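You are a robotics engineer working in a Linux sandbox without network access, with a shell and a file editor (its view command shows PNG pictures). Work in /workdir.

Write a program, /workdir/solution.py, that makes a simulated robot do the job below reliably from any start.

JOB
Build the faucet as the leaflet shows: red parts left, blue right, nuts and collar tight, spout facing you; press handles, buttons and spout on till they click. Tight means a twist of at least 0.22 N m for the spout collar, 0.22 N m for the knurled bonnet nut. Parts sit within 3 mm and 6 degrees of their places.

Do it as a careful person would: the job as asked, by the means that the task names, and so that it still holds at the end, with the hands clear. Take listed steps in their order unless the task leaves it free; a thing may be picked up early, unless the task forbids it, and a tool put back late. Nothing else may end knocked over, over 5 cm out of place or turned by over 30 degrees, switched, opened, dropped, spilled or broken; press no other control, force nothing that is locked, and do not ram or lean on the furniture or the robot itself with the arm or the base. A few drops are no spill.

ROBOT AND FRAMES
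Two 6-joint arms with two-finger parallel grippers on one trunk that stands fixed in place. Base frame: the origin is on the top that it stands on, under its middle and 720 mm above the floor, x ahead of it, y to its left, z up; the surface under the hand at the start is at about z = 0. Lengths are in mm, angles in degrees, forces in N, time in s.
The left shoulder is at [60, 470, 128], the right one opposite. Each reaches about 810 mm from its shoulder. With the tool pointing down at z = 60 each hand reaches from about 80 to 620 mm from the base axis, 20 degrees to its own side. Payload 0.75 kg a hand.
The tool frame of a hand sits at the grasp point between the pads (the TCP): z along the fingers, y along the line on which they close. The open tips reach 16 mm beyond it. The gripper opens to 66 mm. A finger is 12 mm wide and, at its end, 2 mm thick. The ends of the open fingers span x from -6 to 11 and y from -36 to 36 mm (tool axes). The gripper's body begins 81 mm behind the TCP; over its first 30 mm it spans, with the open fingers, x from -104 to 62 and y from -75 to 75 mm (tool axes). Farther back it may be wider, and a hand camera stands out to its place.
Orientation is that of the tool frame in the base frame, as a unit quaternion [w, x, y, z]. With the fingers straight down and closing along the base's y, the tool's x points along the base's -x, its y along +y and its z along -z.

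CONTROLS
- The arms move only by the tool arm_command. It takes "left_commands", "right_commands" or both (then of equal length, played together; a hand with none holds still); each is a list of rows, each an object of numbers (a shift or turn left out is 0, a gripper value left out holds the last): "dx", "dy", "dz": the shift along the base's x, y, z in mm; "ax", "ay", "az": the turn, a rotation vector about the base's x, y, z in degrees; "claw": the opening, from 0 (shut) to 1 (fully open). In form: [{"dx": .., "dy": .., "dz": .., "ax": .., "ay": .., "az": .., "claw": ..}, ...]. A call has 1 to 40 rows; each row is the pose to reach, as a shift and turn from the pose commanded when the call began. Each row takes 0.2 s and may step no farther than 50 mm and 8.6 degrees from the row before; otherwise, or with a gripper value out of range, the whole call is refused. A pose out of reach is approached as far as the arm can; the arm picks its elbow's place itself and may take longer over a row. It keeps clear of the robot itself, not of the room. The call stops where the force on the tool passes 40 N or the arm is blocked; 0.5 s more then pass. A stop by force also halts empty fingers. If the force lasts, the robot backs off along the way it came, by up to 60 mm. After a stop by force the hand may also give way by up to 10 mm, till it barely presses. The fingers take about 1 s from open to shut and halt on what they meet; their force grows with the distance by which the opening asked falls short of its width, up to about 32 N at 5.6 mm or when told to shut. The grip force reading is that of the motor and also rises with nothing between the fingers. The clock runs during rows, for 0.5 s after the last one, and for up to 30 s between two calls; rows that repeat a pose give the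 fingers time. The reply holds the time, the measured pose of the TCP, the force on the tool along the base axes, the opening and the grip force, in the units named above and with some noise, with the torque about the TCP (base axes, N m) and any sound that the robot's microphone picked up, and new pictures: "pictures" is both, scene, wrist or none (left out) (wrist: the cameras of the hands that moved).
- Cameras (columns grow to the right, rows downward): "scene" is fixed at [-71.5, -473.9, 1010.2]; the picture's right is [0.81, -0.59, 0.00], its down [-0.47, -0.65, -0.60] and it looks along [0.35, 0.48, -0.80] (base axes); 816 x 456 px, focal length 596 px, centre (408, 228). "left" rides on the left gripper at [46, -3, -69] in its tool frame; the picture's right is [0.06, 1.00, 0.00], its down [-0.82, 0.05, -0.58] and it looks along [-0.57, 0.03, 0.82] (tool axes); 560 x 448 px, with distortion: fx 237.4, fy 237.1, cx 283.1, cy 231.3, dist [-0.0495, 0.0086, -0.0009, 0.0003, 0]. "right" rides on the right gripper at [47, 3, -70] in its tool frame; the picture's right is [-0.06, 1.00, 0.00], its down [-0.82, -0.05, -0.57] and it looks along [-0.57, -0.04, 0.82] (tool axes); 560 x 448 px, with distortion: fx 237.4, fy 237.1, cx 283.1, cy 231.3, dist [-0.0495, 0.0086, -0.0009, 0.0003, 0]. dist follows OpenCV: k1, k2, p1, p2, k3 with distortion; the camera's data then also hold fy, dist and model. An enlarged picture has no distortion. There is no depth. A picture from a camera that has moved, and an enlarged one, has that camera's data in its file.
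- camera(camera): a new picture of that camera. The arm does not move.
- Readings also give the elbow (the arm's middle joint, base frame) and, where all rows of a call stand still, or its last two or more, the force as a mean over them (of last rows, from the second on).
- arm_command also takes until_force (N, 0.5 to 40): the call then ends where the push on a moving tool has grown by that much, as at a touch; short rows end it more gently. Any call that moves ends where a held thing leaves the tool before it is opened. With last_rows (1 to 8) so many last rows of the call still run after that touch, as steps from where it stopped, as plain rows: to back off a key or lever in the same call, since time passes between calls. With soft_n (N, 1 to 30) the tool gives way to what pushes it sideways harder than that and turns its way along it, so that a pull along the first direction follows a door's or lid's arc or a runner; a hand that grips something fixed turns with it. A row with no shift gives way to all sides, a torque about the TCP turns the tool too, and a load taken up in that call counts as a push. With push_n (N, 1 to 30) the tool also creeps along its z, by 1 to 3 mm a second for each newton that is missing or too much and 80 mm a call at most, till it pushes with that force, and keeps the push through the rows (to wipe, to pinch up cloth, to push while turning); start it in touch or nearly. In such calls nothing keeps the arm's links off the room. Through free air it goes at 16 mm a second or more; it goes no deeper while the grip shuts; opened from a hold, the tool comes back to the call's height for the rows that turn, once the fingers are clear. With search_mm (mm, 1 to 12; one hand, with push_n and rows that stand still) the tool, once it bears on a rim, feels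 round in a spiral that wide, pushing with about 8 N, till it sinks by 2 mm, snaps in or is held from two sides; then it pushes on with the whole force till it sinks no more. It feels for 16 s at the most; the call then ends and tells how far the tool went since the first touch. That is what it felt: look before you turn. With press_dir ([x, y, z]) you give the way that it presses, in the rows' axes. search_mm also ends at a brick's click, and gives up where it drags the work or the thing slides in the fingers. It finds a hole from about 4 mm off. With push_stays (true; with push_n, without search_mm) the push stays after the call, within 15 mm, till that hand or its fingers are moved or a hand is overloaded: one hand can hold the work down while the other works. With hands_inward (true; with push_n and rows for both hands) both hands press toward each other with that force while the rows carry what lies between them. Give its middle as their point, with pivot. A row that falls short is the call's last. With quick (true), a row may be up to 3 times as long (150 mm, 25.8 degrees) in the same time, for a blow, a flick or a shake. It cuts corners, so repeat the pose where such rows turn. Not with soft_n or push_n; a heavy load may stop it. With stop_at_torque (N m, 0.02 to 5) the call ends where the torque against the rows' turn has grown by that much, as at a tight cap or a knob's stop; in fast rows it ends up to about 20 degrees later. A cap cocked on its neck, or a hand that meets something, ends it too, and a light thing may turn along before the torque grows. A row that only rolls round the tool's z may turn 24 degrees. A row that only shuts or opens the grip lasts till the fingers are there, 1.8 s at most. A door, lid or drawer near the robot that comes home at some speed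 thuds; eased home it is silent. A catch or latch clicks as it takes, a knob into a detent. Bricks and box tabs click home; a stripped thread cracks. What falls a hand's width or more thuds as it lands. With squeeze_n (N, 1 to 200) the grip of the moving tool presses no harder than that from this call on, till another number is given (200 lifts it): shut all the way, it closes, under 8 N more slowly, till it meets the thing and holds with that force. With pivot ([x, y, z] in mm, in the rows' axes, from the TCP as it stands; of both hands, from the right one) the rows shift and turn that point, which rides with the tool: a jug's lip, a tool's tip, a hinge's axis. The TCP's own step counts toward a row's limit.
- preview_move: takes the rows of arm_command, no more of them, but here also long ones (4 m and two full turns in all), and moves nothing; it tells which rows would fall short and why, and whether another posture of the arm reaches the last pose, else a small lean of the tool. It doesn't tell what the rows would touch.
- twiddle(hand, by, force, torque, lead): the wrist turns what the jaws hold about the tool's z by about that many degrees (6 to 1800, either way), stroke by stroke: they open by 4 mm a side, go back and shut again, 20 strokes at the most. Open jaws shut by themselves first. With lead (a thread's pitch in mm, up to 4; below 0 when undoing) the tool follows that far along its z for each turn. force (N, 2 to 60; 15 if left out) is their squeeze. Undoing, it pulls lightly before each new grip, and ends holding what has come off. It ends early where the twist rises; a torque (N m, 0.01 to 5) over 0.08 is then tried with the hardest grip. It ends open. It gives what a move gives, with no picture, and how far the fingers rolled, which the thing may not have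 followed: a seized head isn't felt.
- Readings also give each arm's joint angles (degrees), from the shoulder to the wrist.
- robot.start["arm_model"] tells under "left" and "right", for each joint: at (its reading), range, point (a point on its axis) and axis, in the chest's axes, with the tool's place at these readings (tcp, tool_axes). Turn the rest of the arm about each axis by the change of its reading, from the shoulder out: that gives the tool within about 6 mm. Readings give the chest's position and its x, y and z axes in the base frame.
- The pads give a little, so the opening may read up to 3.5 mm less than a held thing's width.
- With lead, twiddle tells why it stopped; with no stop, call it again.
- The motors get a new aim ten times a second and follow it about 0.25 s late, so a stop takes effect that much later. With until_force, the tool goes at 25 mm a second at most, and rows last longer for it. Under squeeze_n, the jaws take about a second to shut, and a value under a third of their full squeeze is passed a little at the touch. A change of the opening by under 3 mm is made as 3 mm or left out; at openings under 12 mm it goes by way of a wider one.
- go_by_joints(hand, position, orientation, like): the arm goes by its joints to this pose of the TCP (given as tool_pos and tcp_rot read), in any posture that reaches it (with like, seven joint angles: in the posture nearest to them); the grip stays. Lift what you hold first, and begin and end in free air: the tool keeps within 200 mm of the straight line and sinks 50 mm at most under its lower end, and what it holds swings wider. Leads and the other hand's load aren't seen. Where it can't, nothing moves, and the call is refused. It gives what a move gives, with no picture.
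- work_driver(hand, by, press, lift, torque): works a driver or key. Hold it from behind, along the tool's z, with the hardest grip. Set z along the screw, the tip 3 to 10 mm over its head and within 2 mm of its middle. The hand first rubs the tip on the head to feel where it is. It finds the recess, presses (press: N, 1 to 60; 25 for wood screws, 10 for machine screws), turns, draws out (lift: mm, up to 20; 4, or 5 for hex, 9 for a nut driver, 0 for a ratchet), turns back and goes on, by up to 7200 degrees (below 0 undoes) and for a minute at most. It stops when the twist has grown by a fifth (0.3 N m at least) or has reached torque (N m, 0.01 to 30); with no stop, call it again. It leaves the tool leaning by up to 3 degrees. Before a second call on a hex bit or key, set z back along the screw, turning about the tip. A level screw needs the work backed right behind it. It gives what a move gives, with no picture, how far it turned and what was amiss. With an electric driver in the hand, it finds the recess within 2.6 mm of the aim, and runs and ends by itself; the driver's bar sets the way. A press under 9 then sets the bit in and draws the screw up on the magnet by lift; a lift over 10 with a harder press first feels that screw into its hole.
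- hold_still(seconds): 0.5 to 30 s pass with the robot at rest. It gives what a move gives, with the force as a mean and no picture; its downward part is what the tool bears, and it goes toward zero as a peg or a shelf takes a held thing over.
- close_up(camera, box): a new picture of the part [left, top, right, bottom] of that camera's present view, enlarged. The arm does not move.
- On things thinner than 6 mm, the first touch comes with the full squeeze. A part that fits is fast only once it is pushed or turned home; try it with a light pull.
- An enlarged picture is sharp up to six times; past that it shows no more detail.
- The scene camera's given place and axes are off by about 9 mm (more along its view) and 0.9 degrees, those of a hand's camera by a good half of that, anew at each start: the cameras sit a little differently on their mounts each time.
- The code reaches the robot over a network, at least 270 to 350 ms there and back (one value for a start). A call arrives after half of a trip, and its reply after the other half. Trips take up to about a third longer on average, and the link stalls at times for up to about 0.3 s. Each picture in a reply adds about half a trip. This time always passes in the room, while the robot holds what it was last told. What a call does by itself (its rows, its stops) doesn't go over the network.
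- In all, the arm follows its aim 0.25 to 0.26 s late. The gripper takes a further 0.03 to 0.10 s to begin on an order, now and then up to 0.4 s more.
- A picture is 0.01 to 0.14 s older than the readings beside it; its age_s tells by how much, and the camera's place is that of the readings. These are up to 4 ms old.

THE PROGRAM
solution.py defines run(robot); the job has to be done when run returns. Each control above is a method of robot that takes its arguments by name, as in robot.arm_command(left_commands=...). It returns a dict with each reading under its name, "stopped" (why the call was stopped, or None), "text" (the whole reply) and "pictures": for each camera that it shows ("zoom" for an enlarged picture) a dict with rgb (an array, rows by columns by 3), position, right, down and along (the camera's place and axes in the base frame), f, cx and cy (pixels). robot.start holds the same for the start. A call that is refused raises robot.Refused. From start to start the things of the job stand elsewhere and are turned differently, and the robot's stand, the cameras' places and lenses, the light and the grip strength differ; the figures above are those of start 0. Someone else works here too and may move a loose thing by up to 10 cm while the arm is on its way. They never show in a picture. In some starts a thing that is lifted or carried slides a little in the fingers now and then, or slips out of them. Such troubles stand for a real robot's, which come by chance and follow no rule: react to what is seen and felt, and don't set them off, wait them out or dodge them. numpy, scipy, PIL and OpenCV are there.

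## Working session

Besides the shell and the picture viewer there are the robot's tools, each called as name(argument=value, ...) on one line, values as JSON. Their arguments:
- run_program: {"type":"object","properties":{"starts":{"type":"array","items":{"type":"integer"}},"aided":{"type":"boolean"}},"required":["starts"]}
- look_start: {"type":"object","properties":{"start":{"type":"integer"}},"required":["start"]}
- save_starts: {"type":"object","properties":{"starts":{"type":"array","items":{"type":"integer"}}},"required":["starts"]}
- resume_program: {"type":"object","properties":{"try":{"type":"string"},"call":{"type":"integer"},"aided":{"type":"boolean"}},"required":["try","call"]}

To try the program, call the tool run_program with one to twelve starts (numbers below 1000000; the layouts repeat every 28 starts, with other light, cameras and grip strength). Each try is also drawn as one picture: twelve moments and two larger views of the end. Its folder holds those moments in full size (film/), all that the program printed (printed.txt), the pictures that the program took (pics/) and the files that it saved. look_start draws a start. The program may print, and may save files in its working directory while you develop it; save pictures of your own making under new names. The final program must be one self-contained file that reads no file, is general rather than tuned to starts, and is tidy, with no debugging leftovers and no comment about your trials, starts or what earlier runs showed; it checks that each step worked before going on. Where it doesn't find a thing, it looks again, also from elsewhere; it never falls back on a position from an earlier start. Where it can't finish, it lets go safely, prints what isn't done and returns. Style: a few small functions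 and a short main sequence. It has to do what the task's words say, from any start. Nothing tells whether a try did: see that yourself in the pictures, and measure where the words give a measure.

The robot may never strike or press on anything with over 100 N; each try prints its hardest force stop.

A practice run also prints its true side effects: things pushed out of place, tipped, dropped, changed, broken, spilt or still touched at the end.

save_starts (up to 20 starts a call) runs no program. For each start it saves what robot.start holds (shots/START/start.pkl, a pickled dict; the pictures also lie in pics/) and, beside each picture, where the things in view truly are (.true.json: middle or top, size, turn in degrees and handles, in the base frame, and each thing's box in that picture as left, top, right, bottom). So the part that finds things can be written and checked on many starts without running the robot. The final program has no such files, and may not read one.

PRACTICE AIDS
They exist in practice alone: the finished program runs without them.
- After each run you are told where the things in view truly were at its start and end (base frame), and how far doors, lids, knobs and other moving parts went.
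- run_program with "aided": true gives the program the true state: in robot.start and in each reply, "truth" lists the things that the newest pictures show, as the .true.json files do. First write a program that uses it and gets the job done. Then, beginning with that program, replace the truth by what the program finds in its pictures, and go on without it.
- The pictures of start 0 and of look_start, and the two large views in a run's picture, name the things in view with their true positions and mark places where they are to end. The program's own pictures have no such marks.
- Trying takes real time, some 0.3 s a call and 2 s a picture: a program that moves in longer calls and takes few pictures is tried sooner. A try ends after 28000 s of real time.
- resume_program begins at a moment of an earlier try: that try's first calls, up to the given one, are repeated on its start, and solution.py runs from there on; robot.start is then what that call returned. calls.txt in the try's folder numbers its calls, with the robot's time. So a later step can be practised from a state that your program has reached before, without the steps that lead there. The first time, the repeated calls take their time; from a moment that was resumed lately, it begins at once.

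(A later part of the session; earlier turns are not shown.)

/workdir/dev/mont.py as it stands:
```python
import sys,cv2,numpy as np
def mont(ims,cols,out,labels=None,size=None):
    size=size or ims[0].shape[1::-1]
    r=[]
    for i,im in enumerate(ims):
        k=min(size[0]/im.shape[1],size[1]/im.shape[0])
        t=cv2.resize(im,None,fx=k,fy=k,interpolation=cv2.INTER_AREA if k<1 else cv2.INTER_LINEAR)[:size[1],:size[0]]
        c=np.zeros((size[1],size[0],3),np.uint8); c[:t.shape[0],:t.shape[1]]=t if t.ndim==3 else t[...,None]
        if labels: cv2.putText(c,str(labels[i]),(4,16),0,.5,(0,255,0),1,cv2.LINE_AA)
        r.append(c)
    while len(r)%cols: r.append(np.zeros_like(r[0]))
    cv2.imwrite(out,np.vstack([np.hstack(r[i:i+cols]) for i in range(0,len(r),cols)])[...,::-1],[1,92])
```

run_program(starts=[188,189,190,191,192,193,194,195,196,197,198,199])

```text
start 188: the program ran to its end; ended at 2140 s after 924 calls; force stops 0; side effects: none; picture: runs/055_start188/film.png
truly, at the start (base frame, mm): faucet deck plate middle [235.0, 317.0, 6.0], turned -4.0 degrees; red valve cartridge middle [302.0, -231.0, 33.0], turned 16.0 degrees; handle dome middle [373.0, 157.0, 16.0], turned -122.0 degrees; blue valve cartridge middle [456.0, -163.0, 33.0], turned 69.0 degrees; handle dome middle [210.0, 658.0, 16.0], turned -179.0 degrees; spout collar middle [435.0, 435.0, 14.0], turned 123.0 degrees; knurled bonnet nut middle [215.0, 486.0, 10.0], turned 144.0 degrees; cross handle middle [182.0, -280.0, 17.0], turned 140.0 degrees; red index button middle [288.0, -69.0, 10.0], turned 4.0 degrees; knurled bonnet nut middle [335.0, 511.0, 10.0], turned -161.0 degrees; cross handle middle [299.0, -400.0, 17.0], turned -33.0 degrees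; blue index button middle [159.0, -88.0, 9.0], turned 74.0 degrees; gooseneck spout middle [369.0, -193.0, 120.0], turned 3.0 degrees; leaflet middle [546.0, 141.0, 133.0], turned -95.0 degrees
truly, at the end (base frame, mm): faucet deck plate middle [235.0, 110.0, 56.0], turned -90.0 degrees; handle dome middle [235.0, 9.0, 78.0], turned -166.0 degrees; handle dome middle [235.0, 211.0, 78.0], turned 46.0 degrees; spout collar middle [235.0, 110.0, 76.0], turned 19.0 degrees; knurled bonnet nut middle [235.0, 10.0, 73.0], turned -96.0 degrees; cross handle middle [235.0, 210.0, 113.0], turned 90.0 degrees; red index button middle [235.0, 210.0, 132.0], turned 68.0 degrees; knurled bonnet nut middle [235.0, 210.0, 73.0], turned 68.0 degrees; cross handle middle [235.0, 10.0, 113.0], turned -90.0 degrees; blue index button middle [235.0, 10.0, 132.0], turned 14.0 degrees; gooseneck spout middle [182.0, 110.0, 173.0], turned -90.0 degrees
Trying again: something is in the way of the right hand.
Trying again: the spout binds in its hole.

start 189: the program ran to its end; ended at 1847 s after 789 calls; force stops 0; side effects: none; picture: runs/055_start189/film.png
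truly, at the start (base frame, mm): faucet deck plate middle [368.0, 204.0, 6.0], turned -17.0 degrees; red valve cartridge middle [135.0, 18.0, 33.0], turned -132.0 degrees; handle dome middle [407.0, -43.0, 16.0], turned -105.0 degrees; blue valve cartridge middle [314.0, -406.0, 33.0], turned -110.0 degrees; handle dome middle [64.0, 132.0, 16.0], turned -97.0 degrees; spout collar middle [508.0, 327.0, 14.0], turned 171.0 degrees; knurled bonnet nut middle [116.0, 348.0, 10.0], turned -92.0 degrees; cross handle middle [397.0, -492.0, 17.0], turned 2.0 degrees; red index button middle [468.0, -29.0, 9.0], turned -87.0 degrees; knurled bonnet nut middle [221.0, 410.0, 10.0], turned -161.0 degrees; cross handle middle [238.0, -515.0, 17.0], turned 71.0 degrees; blue index button middle [322.0, -229.0, 9.0], turned 130.0 degrees; gooseneck spout middle [405.0, -366.0, 120.0], turned 0.0 degrees; faucet parts block middle [320.0, -310.0, 20.0], turned -90.0 degrees; leaflet middle [626.0, 6.0, 133.0], turned -91.0 degrees
truly, at the end (base frame, mm): faucet deck plate middle [285.0, -40.0, 56.0], turned -90.0 degrees; red valve cartridge middle [285.0, 60.0, 85.0], turned -156.0 degrees; handle dome middle [284.0, -139.0, 78.0], turned -63.0 degrees; blue valve cartridge middle [285.0, -140.0, 85.0], turned 89.0 degrees; handle dome middle [285.0, 59.0, 78.0], turned 142.0 degrees; spout collar middle [285.0, -40.0, 76.0], turned 66.0 degrees; knurled bonnet nut middle [285.0, -140.0, 73.0], turned 13.0 degrees; cross handle middle [285.0, 60.0, 113.0], turned 1.0 degrees; red index button middle [285.0, 60.0, 132.0], turned -71.0 degrees; cross handle middle [285.0, -140.0, 113.0], turned 90.0 degrees; gooseneck spout middle [232.0, -41.0, 173.0], turned -89.0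 degrees; faucet parts block middle [320.0, -311.0, 20.0], turned -88.0 degrees
Trying again: the dome is not where it was seen.
Trying again: the handle is not what it seemed.
Trying again: the handle is not what it seemed.

start 190: the program ran to its end; ended at 1753 s after 779 calls; force stops 0; side effects: none; picture: runs/055_start190/film.png
truly, at the start (base frame, mm): faucet deck plate middle [421.0, -8.0, 6.0], turned -88.0 degrees; red valve cartridge middle [169.0, -549.0, 33.0], turned -89.0 degrees; handle dome middle [309.0, 137.0, 16.0], turned -86.0 degrees; blue valve cartridge middle [221.0, -605.0, 33.0], turned -66.0 degrees; handle dome middle [271.0, 259.0, 16.0], turned 87.0 degrees; spout collar middle [448.0, 206.0, 14.0], turned -32.0 degrees; knurled bonnet nut middle [123.0, 202.0, 10.0], turned -29.0 degrees; cross handle middle [176.0, -150.0, 17.0], turned 73.0 degrees; red index button middle [403.0, -320.0, 9.0], turned -51.0 degrees; knurled bonnet nut middle [245.0, 388.0, 10.0], turned 45.0 degrees; cross handle middle [327.0, -633.0, 17.0], turned 107.0 degrees; blue index button middle [282.0, -324.0, 9.0], turned -173.0 degrees; gooseneck spout middle [448.0, -462.0, 120.0], turned 8.0 degrees; faucet parts block middle [356.0, -418.0, 20.0], turned -82.0 degrees; leaflet middle [599.0, -97.0, 133.0], turned -97.0 degrees
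truly, at the end (base frame, mm): faucet deck plate middle [285.0, -139.0, 56.0], turned -90.0 degrees; handle dome middle [285.0, -240.0, 78.0], turned -43.0 degrees; blue valve cartridge middle [285.0, -240.0, 85.0], turned 16.0 degrees; handle dome middle [285.0, -40.0, 78.0], turned 43.0 degrees; spout collar middle [285.0, -140.0, 76.0], turned 14.0 degrees; knurled bonnet nut middle [285.0, -240.0, 73.0], turned 20.0 degrees; cross handle middle [285.0, -40.0, 113.0], turned 90.0 degrees; red index button middle [285.0, -40.0, 132.0], turned -81.0 degrees; cross handle middle [285.0, -240.0, 113.0], turned -180.0 degrees; blue index button middle [285.0, -240.0, 132.0], turned -37.0 degrees; gooseneck spout middle [232.0, -139.0, 173.0], turned -91.0 degrees; faucet parts block middle [355.0, -417.0, 20.0], turned -81.0 degrees

start 191: the program ran to its end; ended at 1767 s after 778 calls; force stops 0; side effects: none; picture: runs/055_start191/film.png
truly, at the start (base frame, mm): faucet deck plate middle [353.0, 322.0, 6.0], turned 0.0 degrees; red valve cartridge middle [408.0, -31.0, 33.0], turned -175.0 degrees; handle dome middle [362.0, 554.0, 16.0], turned 32.0 degrees; blue valve cartridge middle [409.0, -367.0, 33.0], turned 55.0 degrees; handle dome middle [115.0, 135.0, 16.0], turned -37.0 degrees; spout collar middle [388.0, 432.0, 14.0], turned -174.0 degrees; knurled bonnet nut middle [213.0, 475.0, 10.0], turned -142.0 degrees; cross handle middle [217.0, -317.0, 17.0], turned 80.0 degrees; red index button middle [440.0, 38.0, 9.0], turned -158.0 degrees; knurled bonnet nut middle [298.0, 435.0, 10.0], turned -43.0 degrees; cross handle middle [559.0, -257.0, 17.0], turned 164.0 degrees; blue index button middle [316.0, -342.0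, 9.0], turned 82.0 degrees; gooseneck spout middle [359.0, -265.0, 120.0], turned 1.0 degrees; leaflet middle [595.0, 57.0, 133.0], turned -91.0 degrees; faucet parts block middle [273.0, -211.0, 20.0], turned -89.0 degrees
truly, at the end (base frame, mm): faucet deck plate middle [284.0, 61.0, 56.0], turned -90.0 degrees; handle dome middle [285.0, 160.0, 78.0], turned -73.0 degrees; handle dome middle [285.0, -40.0, 78.0], turned -51.0 degrees; spout collar middle [285.0, 60.0, 76.0], turned 99.0 degrees; knurled bonnet nut middle [285.0, 160.0, 73.0], turned 88.0 degrees; cross handle middle [285.0, -40.0, 113.0], turned 90.0 degrees; red index button middle [285.0, 160.0, 132.0], turned -159.0 degrees; knurled bonnet nut middle [285.0, -40.0, 73.0], turned -156.0 degrees; cross handle middle [285.0, 160.0, 113.0], turned -1.0 degrees; blue index button middle [285.0, -40.0, 132.0], turned 126.0 degrees; gooseneck spout middle [232.0, 60.0, 173.0], turned -90.0 degrees; faucet parts block middle [274.0, -213.0, 20.0], turned -88.0 degrees
Trying again: the collar is not where it was seen.
Trying again: the right arm was stopped: stopped in row 1 (right hand): the held thing left the tool; the commanded pose is now the measured one.

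start 192: the program ran to its end; ended at 1764 s after 795 calls; force stops 0; side effects: none; picture: runs/055_start192/film.png
truly, at the start (base frame, mm): faucet deck plate middle [299.0, 167.0, 6.0], turned 165.0 degrees; red valve cartridge middle [281.0, -551.0, 33.0], turned 64.0 degrees; handle dome middle [114.0, 301.0, 16.0], turned 71.0 degrees; blue valve cartridge middle [181.0, -519.0, 33.0], turned -126.0 degrees; handle dome middle [426.0, -66.0, 16.0], turned 97.0 degrees; spout collar middle [539.0, 278.0, 14.0], turned 2.0 degrees; knurled bonnet nut middle [266.0, 278.0, 10.0], turned 82.0 degrees; cross handle middle [136.0, -133.0, 17.0], turned -133.0 degrees; red index button middle [474.0, -264.0, 9.0], turned 31.0 degrees; knurled bonnet nut middle [377.0, 351.0, 10.0], turned 52.0 degrees; cross handle middle [124.0, -324.0, 17.0], turned 173.0 degrees; blue index button middle [269.0, -441.0, 9.0], turned -87.0 degrees; gooseneck spout middle [432.0, -405.0, 120.0], turned -1.0 degrees; faucet parts block middle [347.0, -348.0, 20.0], turned -91.0 degrees; leaflet middle [602.0, -83.0, 133.0], turned -91.0 degrees
truly, at the end (base frame, mm): faucet deck plate middle [285.0, -90.0, 56.0], turned -90.0 degrees; handle dome middle [285.0, 11.0, 78.0], turned 86.0 degrees; handle dome middle [285.0, -189.0, 78.0], turned 45.0 degrees; spout collar middle [285.0, -90.0, 76.0], turned 32.0 degrees; knurled bonnet nut middle [285.0, -190.0, 73.0], turned 118.0 degrees; cross handle middle [285.0, 10.0, 113.0], turned -180.0 degrees; red index button middle [285.0, 10.0, 132.0], turned 136.0 degrees; cross handle middle [285.0, -190.0, 113.0], turned -180.0 degrees; blue index button middle [285.0, -190.0, 132.0], turned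 -86.0 degrees; gooseneck spout middle [232.0, -91.0, 173.0], turned -89.0 degrees; faucet parts block middle [350.0, -354.0, 20.0], turned -87.0 degrees

start 193: the program ran to its end; ended at 1717 s after 786 calls; force stops 0; side effects: none; picture: runs/055_start193/film.png
truly, at the start (base frame, mm): faucet deck plate middle [292.0, 36.0, 6.0], turned -12.0 degrees; red valve cartridge middle [188.0, -226.0, 33.0], turned -8.0 degrees; handle dome middle [402.0, -221.0, 16.0], turned 123.0 degrees; blue valve cartridge middle [326.0, -538.0, 33.0], turned 128.0 degrees; handle dome middle [67.0, 130.0, 16.0], turned -121.0 degrees; spout collar middle [499.0, 94.0, 14.0], turned -12.0 degrees; knurled bonnet nut middle [174.0, 152.0, 10.0], turned 77.0 degrees; cross handle middle [355.0, -651.0, 17.0], turned -112.0 degrees; red index button middle [150.0, -155.0, 9.0], turned -161.0 degrees; knurled bonnet nut middle [216.0, 225.0, 10.0], turned -10.0 degrees; cross handle middle [73.0, -227.0, 17.0], turned 108.0 degrees; blue index button middle [265.0, -641.0, 9.0], turned -60.0 degrees; gooseneck spout middle [429.0, -496.0, 120.0], turned -4.0 degrees; faucet parts block middle [348.0, -434.0, 20.0], turned -94.0 degrees; leaflet middle [619.0, -172.0, 133.0], turned -91.0 degrees
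truly, at the end (base frame, mm): faucet deck plate middle [285.0, -190.0, 56.0], turned -89.0 degrees; handle dome middle [285.0, -289.0, 78.0], turned -163.0 degrees; blue valve cartridge middle [285.0, -290.0, 85.0], turned -47.0 degrees; handle dome middle [286.0, -89.0, 78.0], turned -121.0 degrees; spout collar middle [285.0, -190.0, 76.0], turned -60.0 degrees; knurled bonnet nut middle [285.0, -290.0, 73.0], turned 26.0 degrees; cross handle middle [285.0, -290.0, 113.0], turned 0.0 degrees; red index button middle [285.0, -90.0, 132.0], turned 169.0 degrees; knurled bonnet nut middle [285.0, -90.0, 73.0], turned -69.0 degrees; cross handle middle [285.0, -90.0, 113.0], turned 90.0 degrees; blue index button middle [285.0, -290.0, 132.0], turned 30.0 degrees; gooseneck spout middle [232.0, -188.0, 173.0], turned -92.0 degrees; faucet parts block middle [348.0, -433.0, 20.0], turned -94.0 degrees

start 194: the program ran to its end; ended at 1829 s after 820 calls; force stops 0; side effects: none; picture: runs/055_start194/film.png
truly, at the start (base frame, mm): faucet deck plate middle [426.0, 179.0, 6.0], turned 90.0 degrees; red valve cartridge middle [199.0, -115.0, 33.0], turned 85.0 degrees; handle dome middle [176.0, 216.0, 16.0], turned 121.0 degrees; blue valve cartridge middle [454.0, -236.0, 33.0], turned 128.0 degrees; handle dome middle [268.0, 239.0, 16.0], turned -41.0 degrees; spout collar middle [540.0, 248.0, 14.0], turned 11.0 degrees; knurled bonnet nut middle [337.0, 378.0, 10.0], turned 114.0 degrees; cross handle middle [248.0, -490.0, 17.0], turned 135.0 degrees; red index button middle [349.0, -319.0, 21.0], turned 105.0 degrees; knurled bonnet nut middle [340.0, 471.0, 10.0], turned -28.0 degrees; blue index button middle [321.0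, -491.0, 9.0], turned -163.0 degrees; gooseneck spout middle [404.0, -414.0, 120.0], turned -4.0 degrees; faucet parts block middle [323.0, -352.0, 20.0], turned -94.0 degrees; leaflet middle [613.0, -40.0, 133.0], turned -90.0 degrees
truly, at the end (base frame, mm): faucet deck plate middle [285.0, -39.0, 56.0], turned -90.0 degrees; handle dome middle [285.0, -139.0, 78.0], turned -165.0 degrees; handle dome middle [285.0, 60.0, 78.0], turned -86.0 degrees; spout collar middle [285.0, -40.0, 76.0], turned -63.0 degrees; knurled bonnet nut middle [285.0, -140.0, 73.0], turned 122.0 degrees; cross handle middle [285.0, -140.0, 113.0], turned -180.0 degrees; red index button middle [285.0, 60.0, 132.0], turned 151.0 degrees; cross handle middle [285.0, 60.0, 113.0], turned 0.0 degrees; blue index button middle [285.0, -140.0, 132.0], turned 3.0 degrees; gooseneck spout middle [232.0, -41.0, 173.0], turned -89.0 degrees; faucet parts block middle [327.0, -359.0, 20.0], turned -89.0 degrees
Trying again: the nut is not where it was seen.

start 195: the program ran to its end; ended at 1720 s after 798 calls; force stops 0; side effects: none; picture: runs/055_start195/film.png
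truly, at the start (base frame, mm): faucet deck plate middle [426.0, 225.0, 6.0], turned -91.0 degrees; red valve cartridge middle [361.0, -296.0, 33.0], turned -178.0 degrees; handle dome middle [117.0, -78.0, 16.0], turned 133.0 degrees; blue valve cartridge middle [275.0, -563.0, 33.0], turned 132.0 degrees; handle dome middle [163.0, 11.0, 16.0], turned -97.0 degrees; spout collar middle [444.0, 31.0, 14.0], turned -78.0 degrees; knurled bonnet nut middle [243.0, 248.0, 10.0], turned 47.0 degrees; red index button middle [185.0, -479.0, 9.0], turned 62.0 degrees; knurled bonnet nut middle [344.0, 124.0, 10.0], turned -121.0 degrees; cross handle middle [336.0, -754.0, 17.0], turned -163.0 degrees; blue index button middle [504.0, -477.0, 9.0], turned -38.0 degrees; gooseneck spout middle [408.0, -551.0, 120.0], turned 1.0 degrees; leaflet middle [564.0, -221.0, 133.0], turned -89.0 degrees; faucet parts block middle [323.0, -496.0, 20.0], turned -89.0 degrees
truly, at the end (base frame, mm): faucet deck plate middle [285.0, -239.0, 56.0], turned -90.0 degrees; handle dome middle [284.0, -340.0, 78.0], turned 118.0 degrees; handle dome middle [285.0, -139.0, 78.0], turned -82.0 degrees; spout collar middle [285.0, -240.0, 76.0], turned -78.0 degrees; knurled bonnet nut middle [285.0, -140.0, 73.0], turned 0.0 degrees; cross handle middle [285.0, -140.0, 113.0], turned -91.0 degrees; red index button middle [285.0, -140.0, 132.0], turned 106.0 degrees; knurled bonnet nut middle [285.0, -340.0, 73.0], turned -154.0 degrees; cross handle middle [285.0, -340.0, 113.0], turned -90.0 degrees; blue index button middle [285.0, -340.0, 132.0], turned 67.0 degrees; gooseneck spout middle [232.0, -239.0, 173.0], turned -91.0 degrees; faucet parts block middle [322.0, -496.0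, 20.0], turned -89.0 degrees; leaflet middle [564.0, -221.0, 133.0], turned -89.0 degrees
Trying again: the nut is not where it was seen.

start 196: the program ran to its end; ended at 1794 s after 782 calls; force stops 0; side effects: none; picture: runs/055_start196/film.png
truly, at the start (base frame, mm): faucet deck plate middle [337.0, 312.0, 6.0], turned 7.0 degrees; red valve cartridge middle [285.0, -239.0, 45.0], turned -23.0 degrees; handle dome middle [17.0, 174.0, 16.0], turned -166.0 degrees; blue valve cartridge middle [179.0, 49.0, 33.0], turned -166.0 degrees; handle dome middle [42.0, 336.0, 16.0], turned 7.0 degrees; spout collar middle [446.0, 408.0, 14.0], turned -158.0 degrees; knurled bonnet nut middle [410.0, 571.0, 10.0], turned 143.0 degrees; cross handle middle [514.0, -337.0, 17.0], turned -85.0 degrees; red index button middle [215.0, -369.0, 9.0], turned -102.0 degrees; knurled bonnet nut middle [295.0, 464.0, 10.0], turned -134.0 degrees; cross handle middle [170.0, -38.0, 17.0], turned 60.0 degrees; blue index button middle [451.0, -247.0, 9.0], turned -62.0 degrees; gooseneck spout middle [318.0, -328.0, 120.0], turned -31.0 degrees; faucet parts block middle [275.0, -236.0, 20.0], turned -121.0 degrees
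truly, at the end (base frame, mm): faucet deck plate middle [285.0, 60.0, 56.0], turned -90.0 degrees; handle dome middle [285.0, -40.0, 78.0], turned -166.0 degrees; blue valve cartridge middle [285.0, -40.0, 85.0], turned -162.0 degrees; handle dome middle [286.0, 159.0, 78.0], turned 11.0 degrees; spout collar middle [285.0, 60.0, 76.0], turned 119.0 degrees; knurled bonnet nut middle [285.0, 160.0, 73.0], turned -9.0 degrees; cross handle middle [285.0, -40.0, 113.0], turned -90.0 degrees; knurled bonnet nut middle [285.0, -40.0, 73.0], turned 86.0 degrees; cross handle middle [285.0, 160.0, 113.0], turned 90.0 degrees; blue index button middle [285.0, -40.0, 132.0], turned -47.0 degrees; gooseneck spout middle [232.0, 59.0, 173.0], turned -89.0 degrees; faucet parts block middle [275.0, -236.0, 20.0], turned -121.0 degrees
Trying again: the deck plate is not between the fingers.

start 197: the program ran to its end; ended at 1970 s after 892 calls; force stops 0; side effects: none; picture: runs/055_start197/film.png
truly, at the start (base frame, mm): faucet deck plate middle [339.0, 391.0, 6.0], turned -3.0 degrees; red valve cartridge middle [171.0, -252.0, 33.0], turned 165.0 degrees; handle dome middle [126.0, 229.0, 16.0], turned 147.0 degrees; blue valve cartridge middle [188.0, -376.0, 33.0], turned 178.0 degrees; handle dome middle [157.0, 65.0, 16.0], turned -113.0 degrees; spout collar middle [429.0, 24.0, 14.0], turned 80.0 degrees; knurled bonnet nut middle [336.0, 145.0, 10.0], turned 53.0 degrees; red index button middle [411.0, -276.0, 9.0], turned 107.0 degrees; knurled bonnet nut middle [414.0, 200.0, 10.0], turned 175.0 degrees; cross handle middle [267.0, -626.0, 17.0], turned -31.0 degrees; blue index button middle [166.0, -591.0, 9.0], turned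 63.0 degrees; gooseneck spout middle [391.0, -453.0, 120.0], turned -4.0 degrees; faucet parts block middle [310.0, -391.0, 20.0], turned -94.0 degrees; leaflet middle [583.0, -7.0, 133.0], turned -87.0 degrees
truly, at the end (base frame, mm): faucet deck plate middle [285.0, -139.0, 56.0], turned -90.0 degrees; handle dome middle [284.0, -40.0, 78.0], turned 133.0 degrees; handle dome middle [285.0, -239.0, 78.0], turned -143.0 degrees; spout collar middle [285.0, -140.0, 76.0], turned -90.0 degrees; cross handle middle [285.0, -40.0, 113.0], turned -180.0 degrees; red index button middle [285.0, -40.0, 132.0], turned 123.0 degrees; knurled bonnet nut middle [285.0, -40.0, 73.0], turned 81.0 degrees; cross handle middle [285.0, -240.0, 113.0], turned 90.0 degrees; blue index button middle [285.0, -240.0, 132.0], turned 149.0 degrees; gooseneck spout middle [232.0, -139.0, 173.0], turned -91.0 degrees; faucet parts block middle [311.0, -391.0, 20.0], turned -94.0 degrees
Trying again: the deck plate is not where it was seen.
Trying again: the right arm was stopped: stopped in row 5 (right hand): the held thing left the tool; the commanded pose is now the measured one.

start 198: the program ran to its end; ended at 1884 s after 820 calls; force stops 0; side effects: none; picture: runs/055_start198/film.png
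truly, at the start (base frame, mm): faucet deck plate middle [86.0, 259.0, 6.0], turned 168.0 degrees; red valve cartridge middle [141.0, -65.0, 33.0], turned -91.0 degrees; handle dome middle [109.0, -8.0, 16.0], turned 176.0 degrees; blue valve cartridge middle [356.0, -435.0, 33.0], turned -44.0 degrees; handle dome middle [495.0, 430.0, 16.0], turned -86.0 degrees; spout collar middle [376.0, 147.0, 14.0], turned -139.0 degrees; knurled bonnet nut middle [297.0, 416.0, 10.0], turned -91.0 degrees; cross handle middle [39.0, -290.0, 17.0], turned 178.0 degrees; red index button middle [256.0, -334.0, 9.0], turned -148.0 degrees; knurled bonnet nut middle [388.0, 362.0, 10.0], turned 159.0 degrees; cross handle middle [372.0, -106.0, 17.0], turned 105.0 degrees; blue index button middle [131.0, -268.0, 9.0], turned 0.0 degrees; gooseneck spout middle [387.0, -282.0, 120.0], turned 9.0 degrees; leaflet middle [542.0, 38.0, 133.0], turned -90.0 degrees; faucet parts block middle [294.0, -241.0, 20.0], turned -81.0 degrees
truly, at the end (base frame, mm): faucet deck plate middle [234.0, 10.0, 56.0], turned -90.0 degrees; red valve cartridge middle [235.0, 111.0, 85.0], turned -10.0 degrees; handle dome middle [235.0, -89.0, 78.0], turned -138.0 degrees; blue valve cartridge middle [235.0, -90.0, 85.0], turned 94.0 degrees; handle dome middle [235.0, 110.0, 78.0], turned -163.0 degrees; spout collar middle [235.0, 10.0, 76.0], turned 151.0 degrees; cross handle middle [235.0, -90.0, 113.0], turned 90.0 degrees; red index button middle [235.0, 110.0, 132.0], turned 93.0 degrees; knurled bonnet nut middle [235.0, -90.0, 73.0], turned -142.0 degrees; cross handle middle [235.0, 110.0, 113.0], turned 90.0 degrees; blue index button middle [235.0, -90.0, 132.0], turned -30.0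 degrees; gooseneck spout middle [182.0, 9.0, 173.0], turned -89.0 degrees; faucet parts block middle [294.0, -241.0, 20.0], turned -81.0 degrees

start 199: the program ran to its end; ended at 1861 s after 846 calls; force stops 0; side effects: none; picture: runs/055_start199/film.png
truly, at the start (base frame, mm): faucet deck plate middle [391.0, -118.0, 6.0], turned -97.0 degrees; red valve cartridge middle [381.0, -338.0, 33.0], turned 72.0 degrees; handle dome middle [78.0, -196.0, 16.0], turned -19.0 degrees; blue valve cartridge middle [191.0, -542.0, 33.0], turned -113.0 degrees; handle dome middle [147.0, 59.0, 16.0], turned 0.0 degrees; spout collar middle [364.0, 185.0, 14.0], turned -157.0 degrees; knurled bonnet nut middle [238.0, 176.0, 10.0], turned 115.0 degrees; cross handle middle [207.0, -671.0, 17.0], turned -6.0 degrees; red index button middle [435.0, -219.0, 9.0], turned 14.0 degrees; knurled bonnet nut middle [486.0, 266.0, 10.0], turned 111.0 degrees; cross handle middle [301.0, -674.0, 17.0], turned 138.0 degrees; blue index button middle [170.0, -271.0, 9.0], turned 55.0 degrees; gooseneck spout middle [434.0, -592.0, 120.0], turned 2.0 degrees; faucet parts block middle [348.0, -539.0, 20.0], turned -88.0 degrees
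truly, at the end (base frame, mm): faucet deck plate middle [285.0, -241.0, 56.0], turned -90.0 degrees; red valve cartridge middle [285.0, -140.0, 85.0], turned 107.0 degrees; handle dome middle [284.0, -340.0, 78.0], turned -18.0 degrees; blue valve cartridge middle [285.0, -340.0, 85.0], turned -93.0 degrees; handle dome middle [285.0, -140.0, 78.0], turned 15.0 degrees; spout collar middle [285.0, -240.0, 76.0], turned 158.0 degrees; knurled bonnet nut middle [285.0, -340.0, 73.0], turned 82.0 degrees; cross handle middle [285.0, -140.0, 113.0], turned 90.0 degrees; red index button middle [285.0, -140.0, 132.0], turned -32.0 degrees; knurled bonnet nut middle [285.0, -140.0, 73.0], turned 32.0 degrees; cross handle middle [285.0, -340.0, 113.0], turned -90.0 degrees; blue index button middle [285.0, -340.0, 132.0], turned 71.0 degrees; gooseneck spout middle [232.0, -239.0, 173.0], turned -91.0 degrees; faucet parts block middle [350.0, -539.0, 20.0], turned -87.0 degrees; leaflet middle [578.0, -189.0, 133.0], turned -91.0 degrees
Trying again: the nut is not where it was seen.
```

View /workdir/runs/055_start189/film.png

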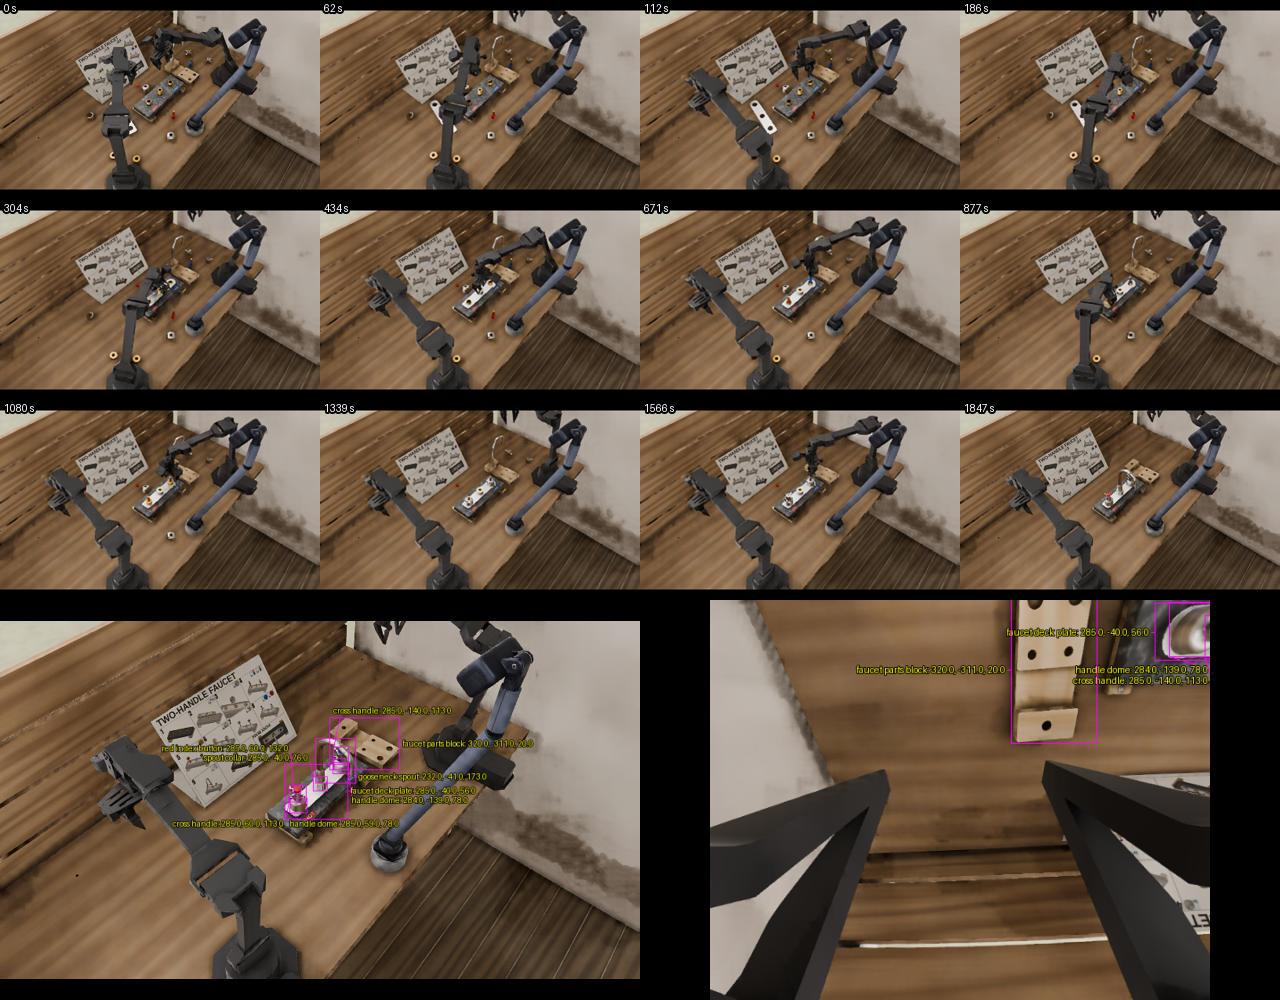

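View /workdir/runs/055_start196/film.png

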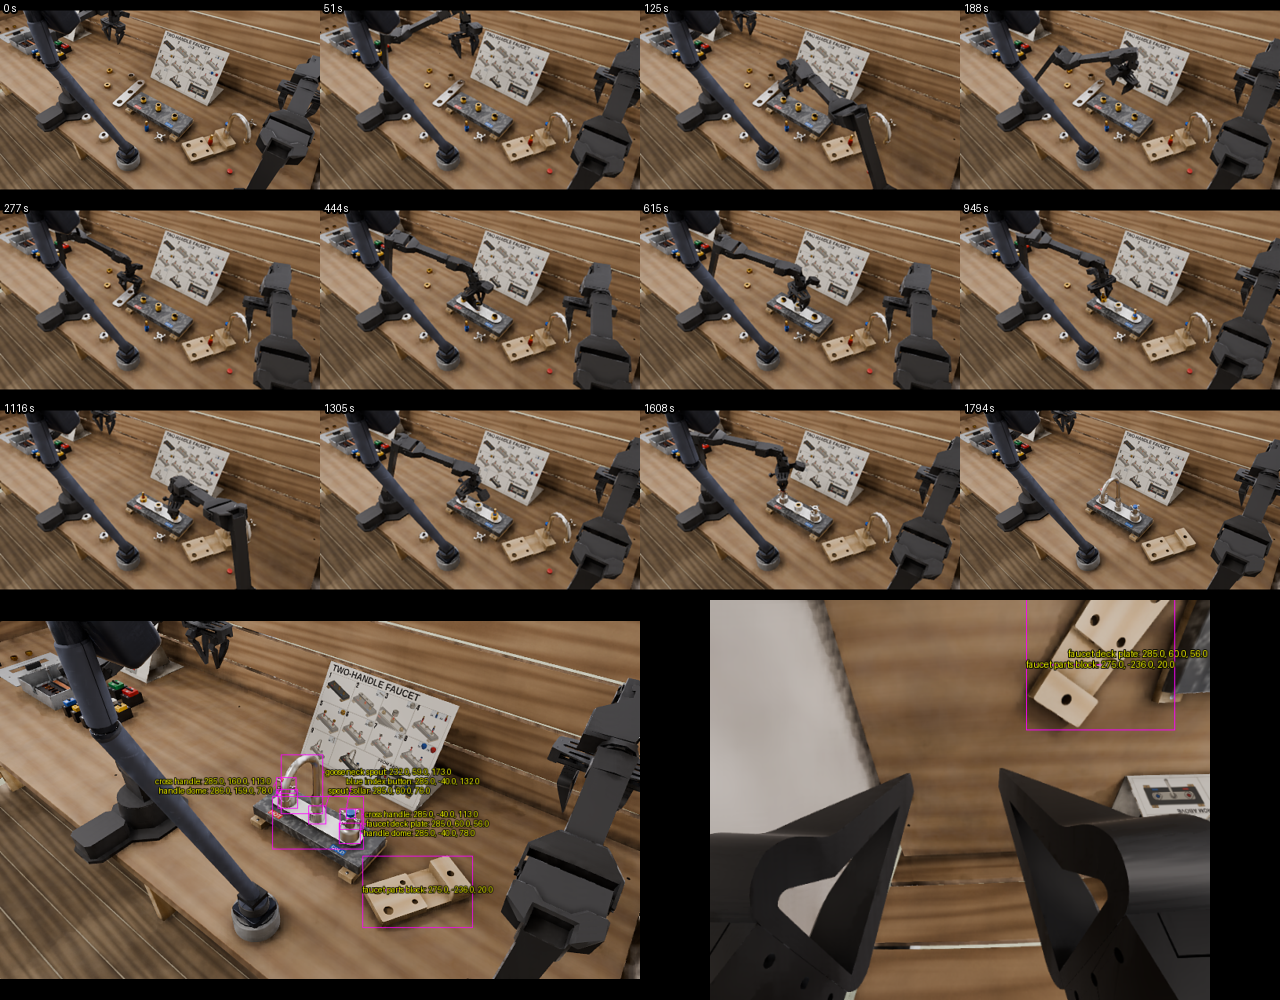

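```bash
cd /workdir; ls runs/055_start189 runs/055_start189/film; cat dev/pics.py; tail -5 runs/055_start189/calls.txt
```

```text
runs/055_start189:
calls.txt
film
film.png
pics
printed.txt
solution.py

runs/055_start189/film:
00_0s.png
01_62s.png
02_112s.png
03_186s.png
04_304s.png
05_434s.png
06_671s.png
07_877s.png
08_1080s.png
09_1339s.png
10_1566s.png
11_1847s.png
import sys,glob,cv2
sys.path.insert(0,'/workdir/dev')
from mont import mont
run,start=sys.argv[1].split(':'); a,b=int(sys.argv[2]),int(sys.argv[3])
fs=sorted((int(f.split('/')[-1].split('_')[0]),f) for f in glob.glob(f'/workdir/runs/{int(run):03d}_start{start}/pics/*.png'))
fs=[(n,f) for n,f in fs if a<=n<=b][:20]
mont([cv2.imread(f)[...,::-1] for n,f in fs],4,sys.argv[4] if len(sys.argv)>4 else '/workdir/out/s.jpg',[n for n,f in fs],(400,320))
785 1836.0 s arm_command
786 1839.1 s arm_command
787 1840.8 s arm_command
788 1845.8 s arm_command
789 1846.9 s arm_command
```

```bash
cd /workdir; python3 - <<'E'
import sys,glob,cv2
sys.path.insert(0,'/workdir/dev')
from mont import mont
ims=[];lab=[]
for s in (189,196):
    fs=sorted((int(f.split('/')[-1].split('_')[0]),f) for f in glob.glob(f'/workdir/runs/055_start{s}/pics/*.png'))
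    for n,f in fs[-8:]:
        ims.append(cv2.imread(f)[...,::-1]); lab.append(f'{s}:{n}')
mont(ims,4,'/workdir/out/s.jpg',lab,(400,320))
E
```

```text
(no output)
```

View /workdir/out/s.jpg

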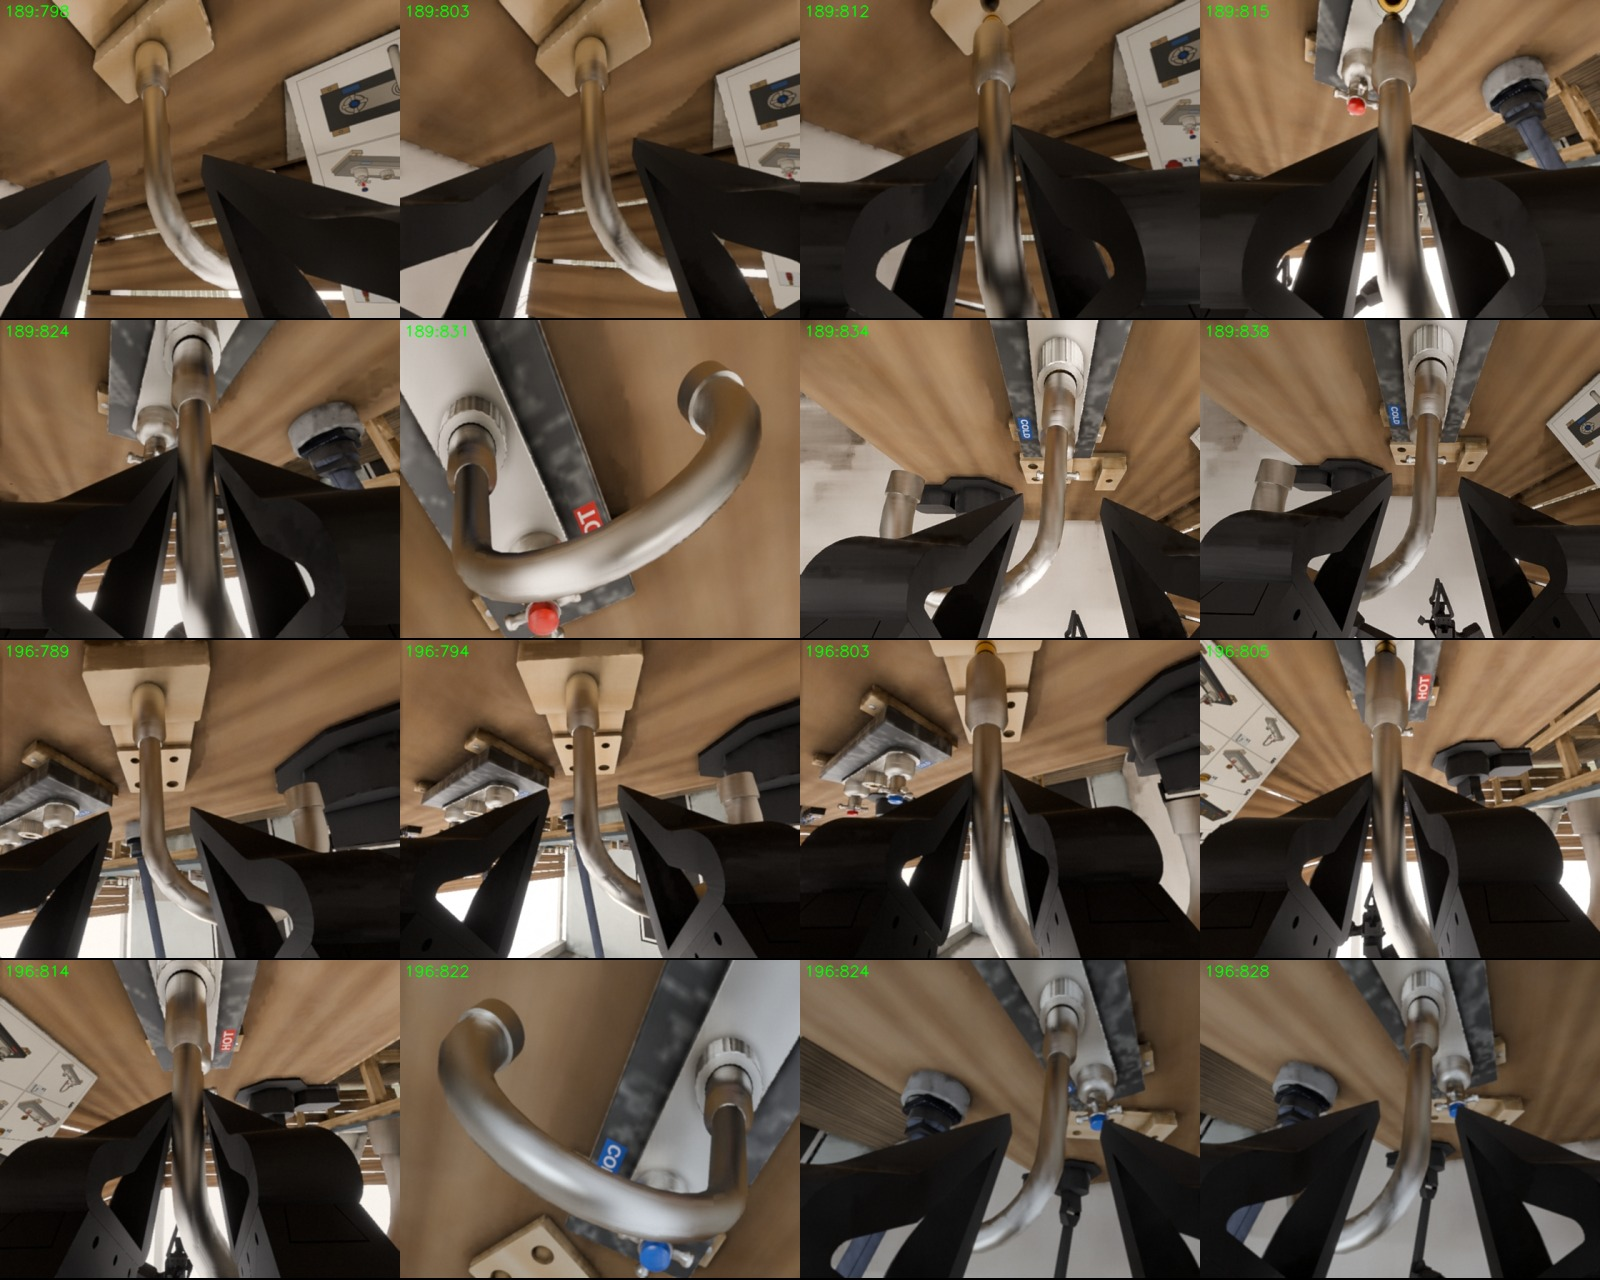

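```bash
cd /workdir; python3 - <<'E'
import sys,glob,cv2
sys.path.insert(0,'/workdir/dev')
from mont import mont
ims=[];lab=[]
s=189
fs=sorted((int(f.split('/')[-1].split('_')[0]),f) for f in glob.glob(f'/workdir/runs/055_start{s}/pics/*.png'))
for n,f in fs[-14:-8]:
    ims.append(cv2.imread(f)[...,::-1]); lab.append(f'{s}:{n}')
im=cv2.imread('/workdir/runs/055_start189/film/11_1847s.png')[...,::-1]
print(im.shape)
h,w=im.shape[:2]
ims.append(cv2.resize(im[int(h*.28):int(h*.62),int(w*.39):int(w*.63)],(400,320),interpolation=cv2.INTER_CUBIC)); lab.append('end')
im=cv2.imread('/workdir/runs/055_start189/pics/'+[f for n,f in fs if n==834][0].split('/')[-1])[...,::-1]
h,w=im.shape[:2]
ims.append(cv2.resize(im[int(h*.3):int(h*.62),int(w*.48):int(w*.8)],(400,320),interpolation=cv2.INTER_CUBIC)); lab.append('834')
mont(ims,4,'/workdir/out/s.jpg',lab,(400,320))
E
```

```text
(400, 640, 3)
```

View /workdir/out/s.jpg

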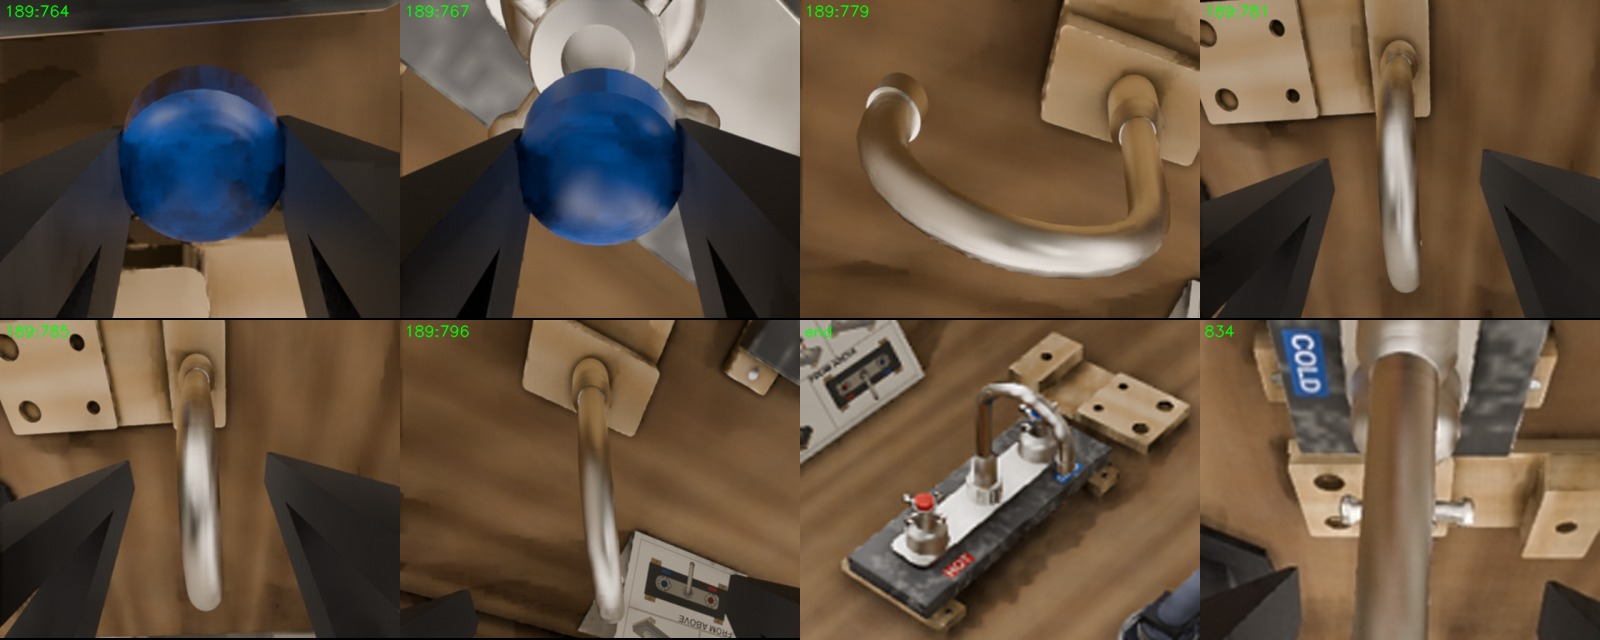

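```bash
cd /workdir; cat runs/055_start188/printed.txt; head -5 runs/055_start188/calls.txt; python3 - <<'E'
import sys,glob,cv2
sys.path.insert(0,'/workdir/dev')
from mont import mont
s=188
fs=sorted((int(f.split('/')[-1].split('_')[0]),f) for f in glob.glob(f'/workdir/runs/055_start{s}/pics/*.png'))
print(len(fs)); print([n for n,f in fs])
ims=[];lab=[]
for n,f in fs[-42:]:
    ims.append(cv2.imread(f)[...,::-1]); lab.append(f'{n}')
mont(ims,7,'/workdir/out/s.jpg',lab,(250,200))
E
```

```text
Trying again: something is in the way of the right hand.
Trying again: the spout binds in its hole.
1 3.6 s arm_command
2 4.6 s arm_command
3 10.1 s arm_command
4 11.1 s arm_command
5 18.8 s arm_command
168
[0, 0, 0, 2, 5, 9, 14, 20, 23, 27, 31, 36, 38, 41, 44, 48, 51, 54, 59, 62, 66, 69, 71, 76, 77, 81, 82, 83, 84, 85, 87, 90, 91, 92, 93, 94, 95, 99, 100, 101, 104, 106, 108, 109, 110, 114, 118, 123, 126, 138, 142, 147, 149, 168, 170, 171, 176, 181, 183, 197, 200, 204, 264, 265, 270, 275, 278, 294, 295, 302, 308, 310, 324, 328, 329, 336, 341, 343, 358, 361, 362, 369, 374, 377, 395, 397, 401, 460, 461, 465, 470, 473, 492, 495, 499, 556, 557, 561, 567, 569, 589, 591, 592, 596, 602, 604, 625, 629, 630, 634, 639, 644, 647, 660, 661, 668, 674, 676, 693, 694, 698, 702, 706, 711, 715, 732, 733, 740, 741, 745, 749, 754, 757, 770, 771, 775, 780, 783, 795, 796, 800, 805, 808, 821, 822, 826, 831, 833, 848, 849, 856, 861, 863, 882, 885, 889, 900, 903, 910, 924, 926, 930, 939, 942, 957, 966, 968, 972]
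```

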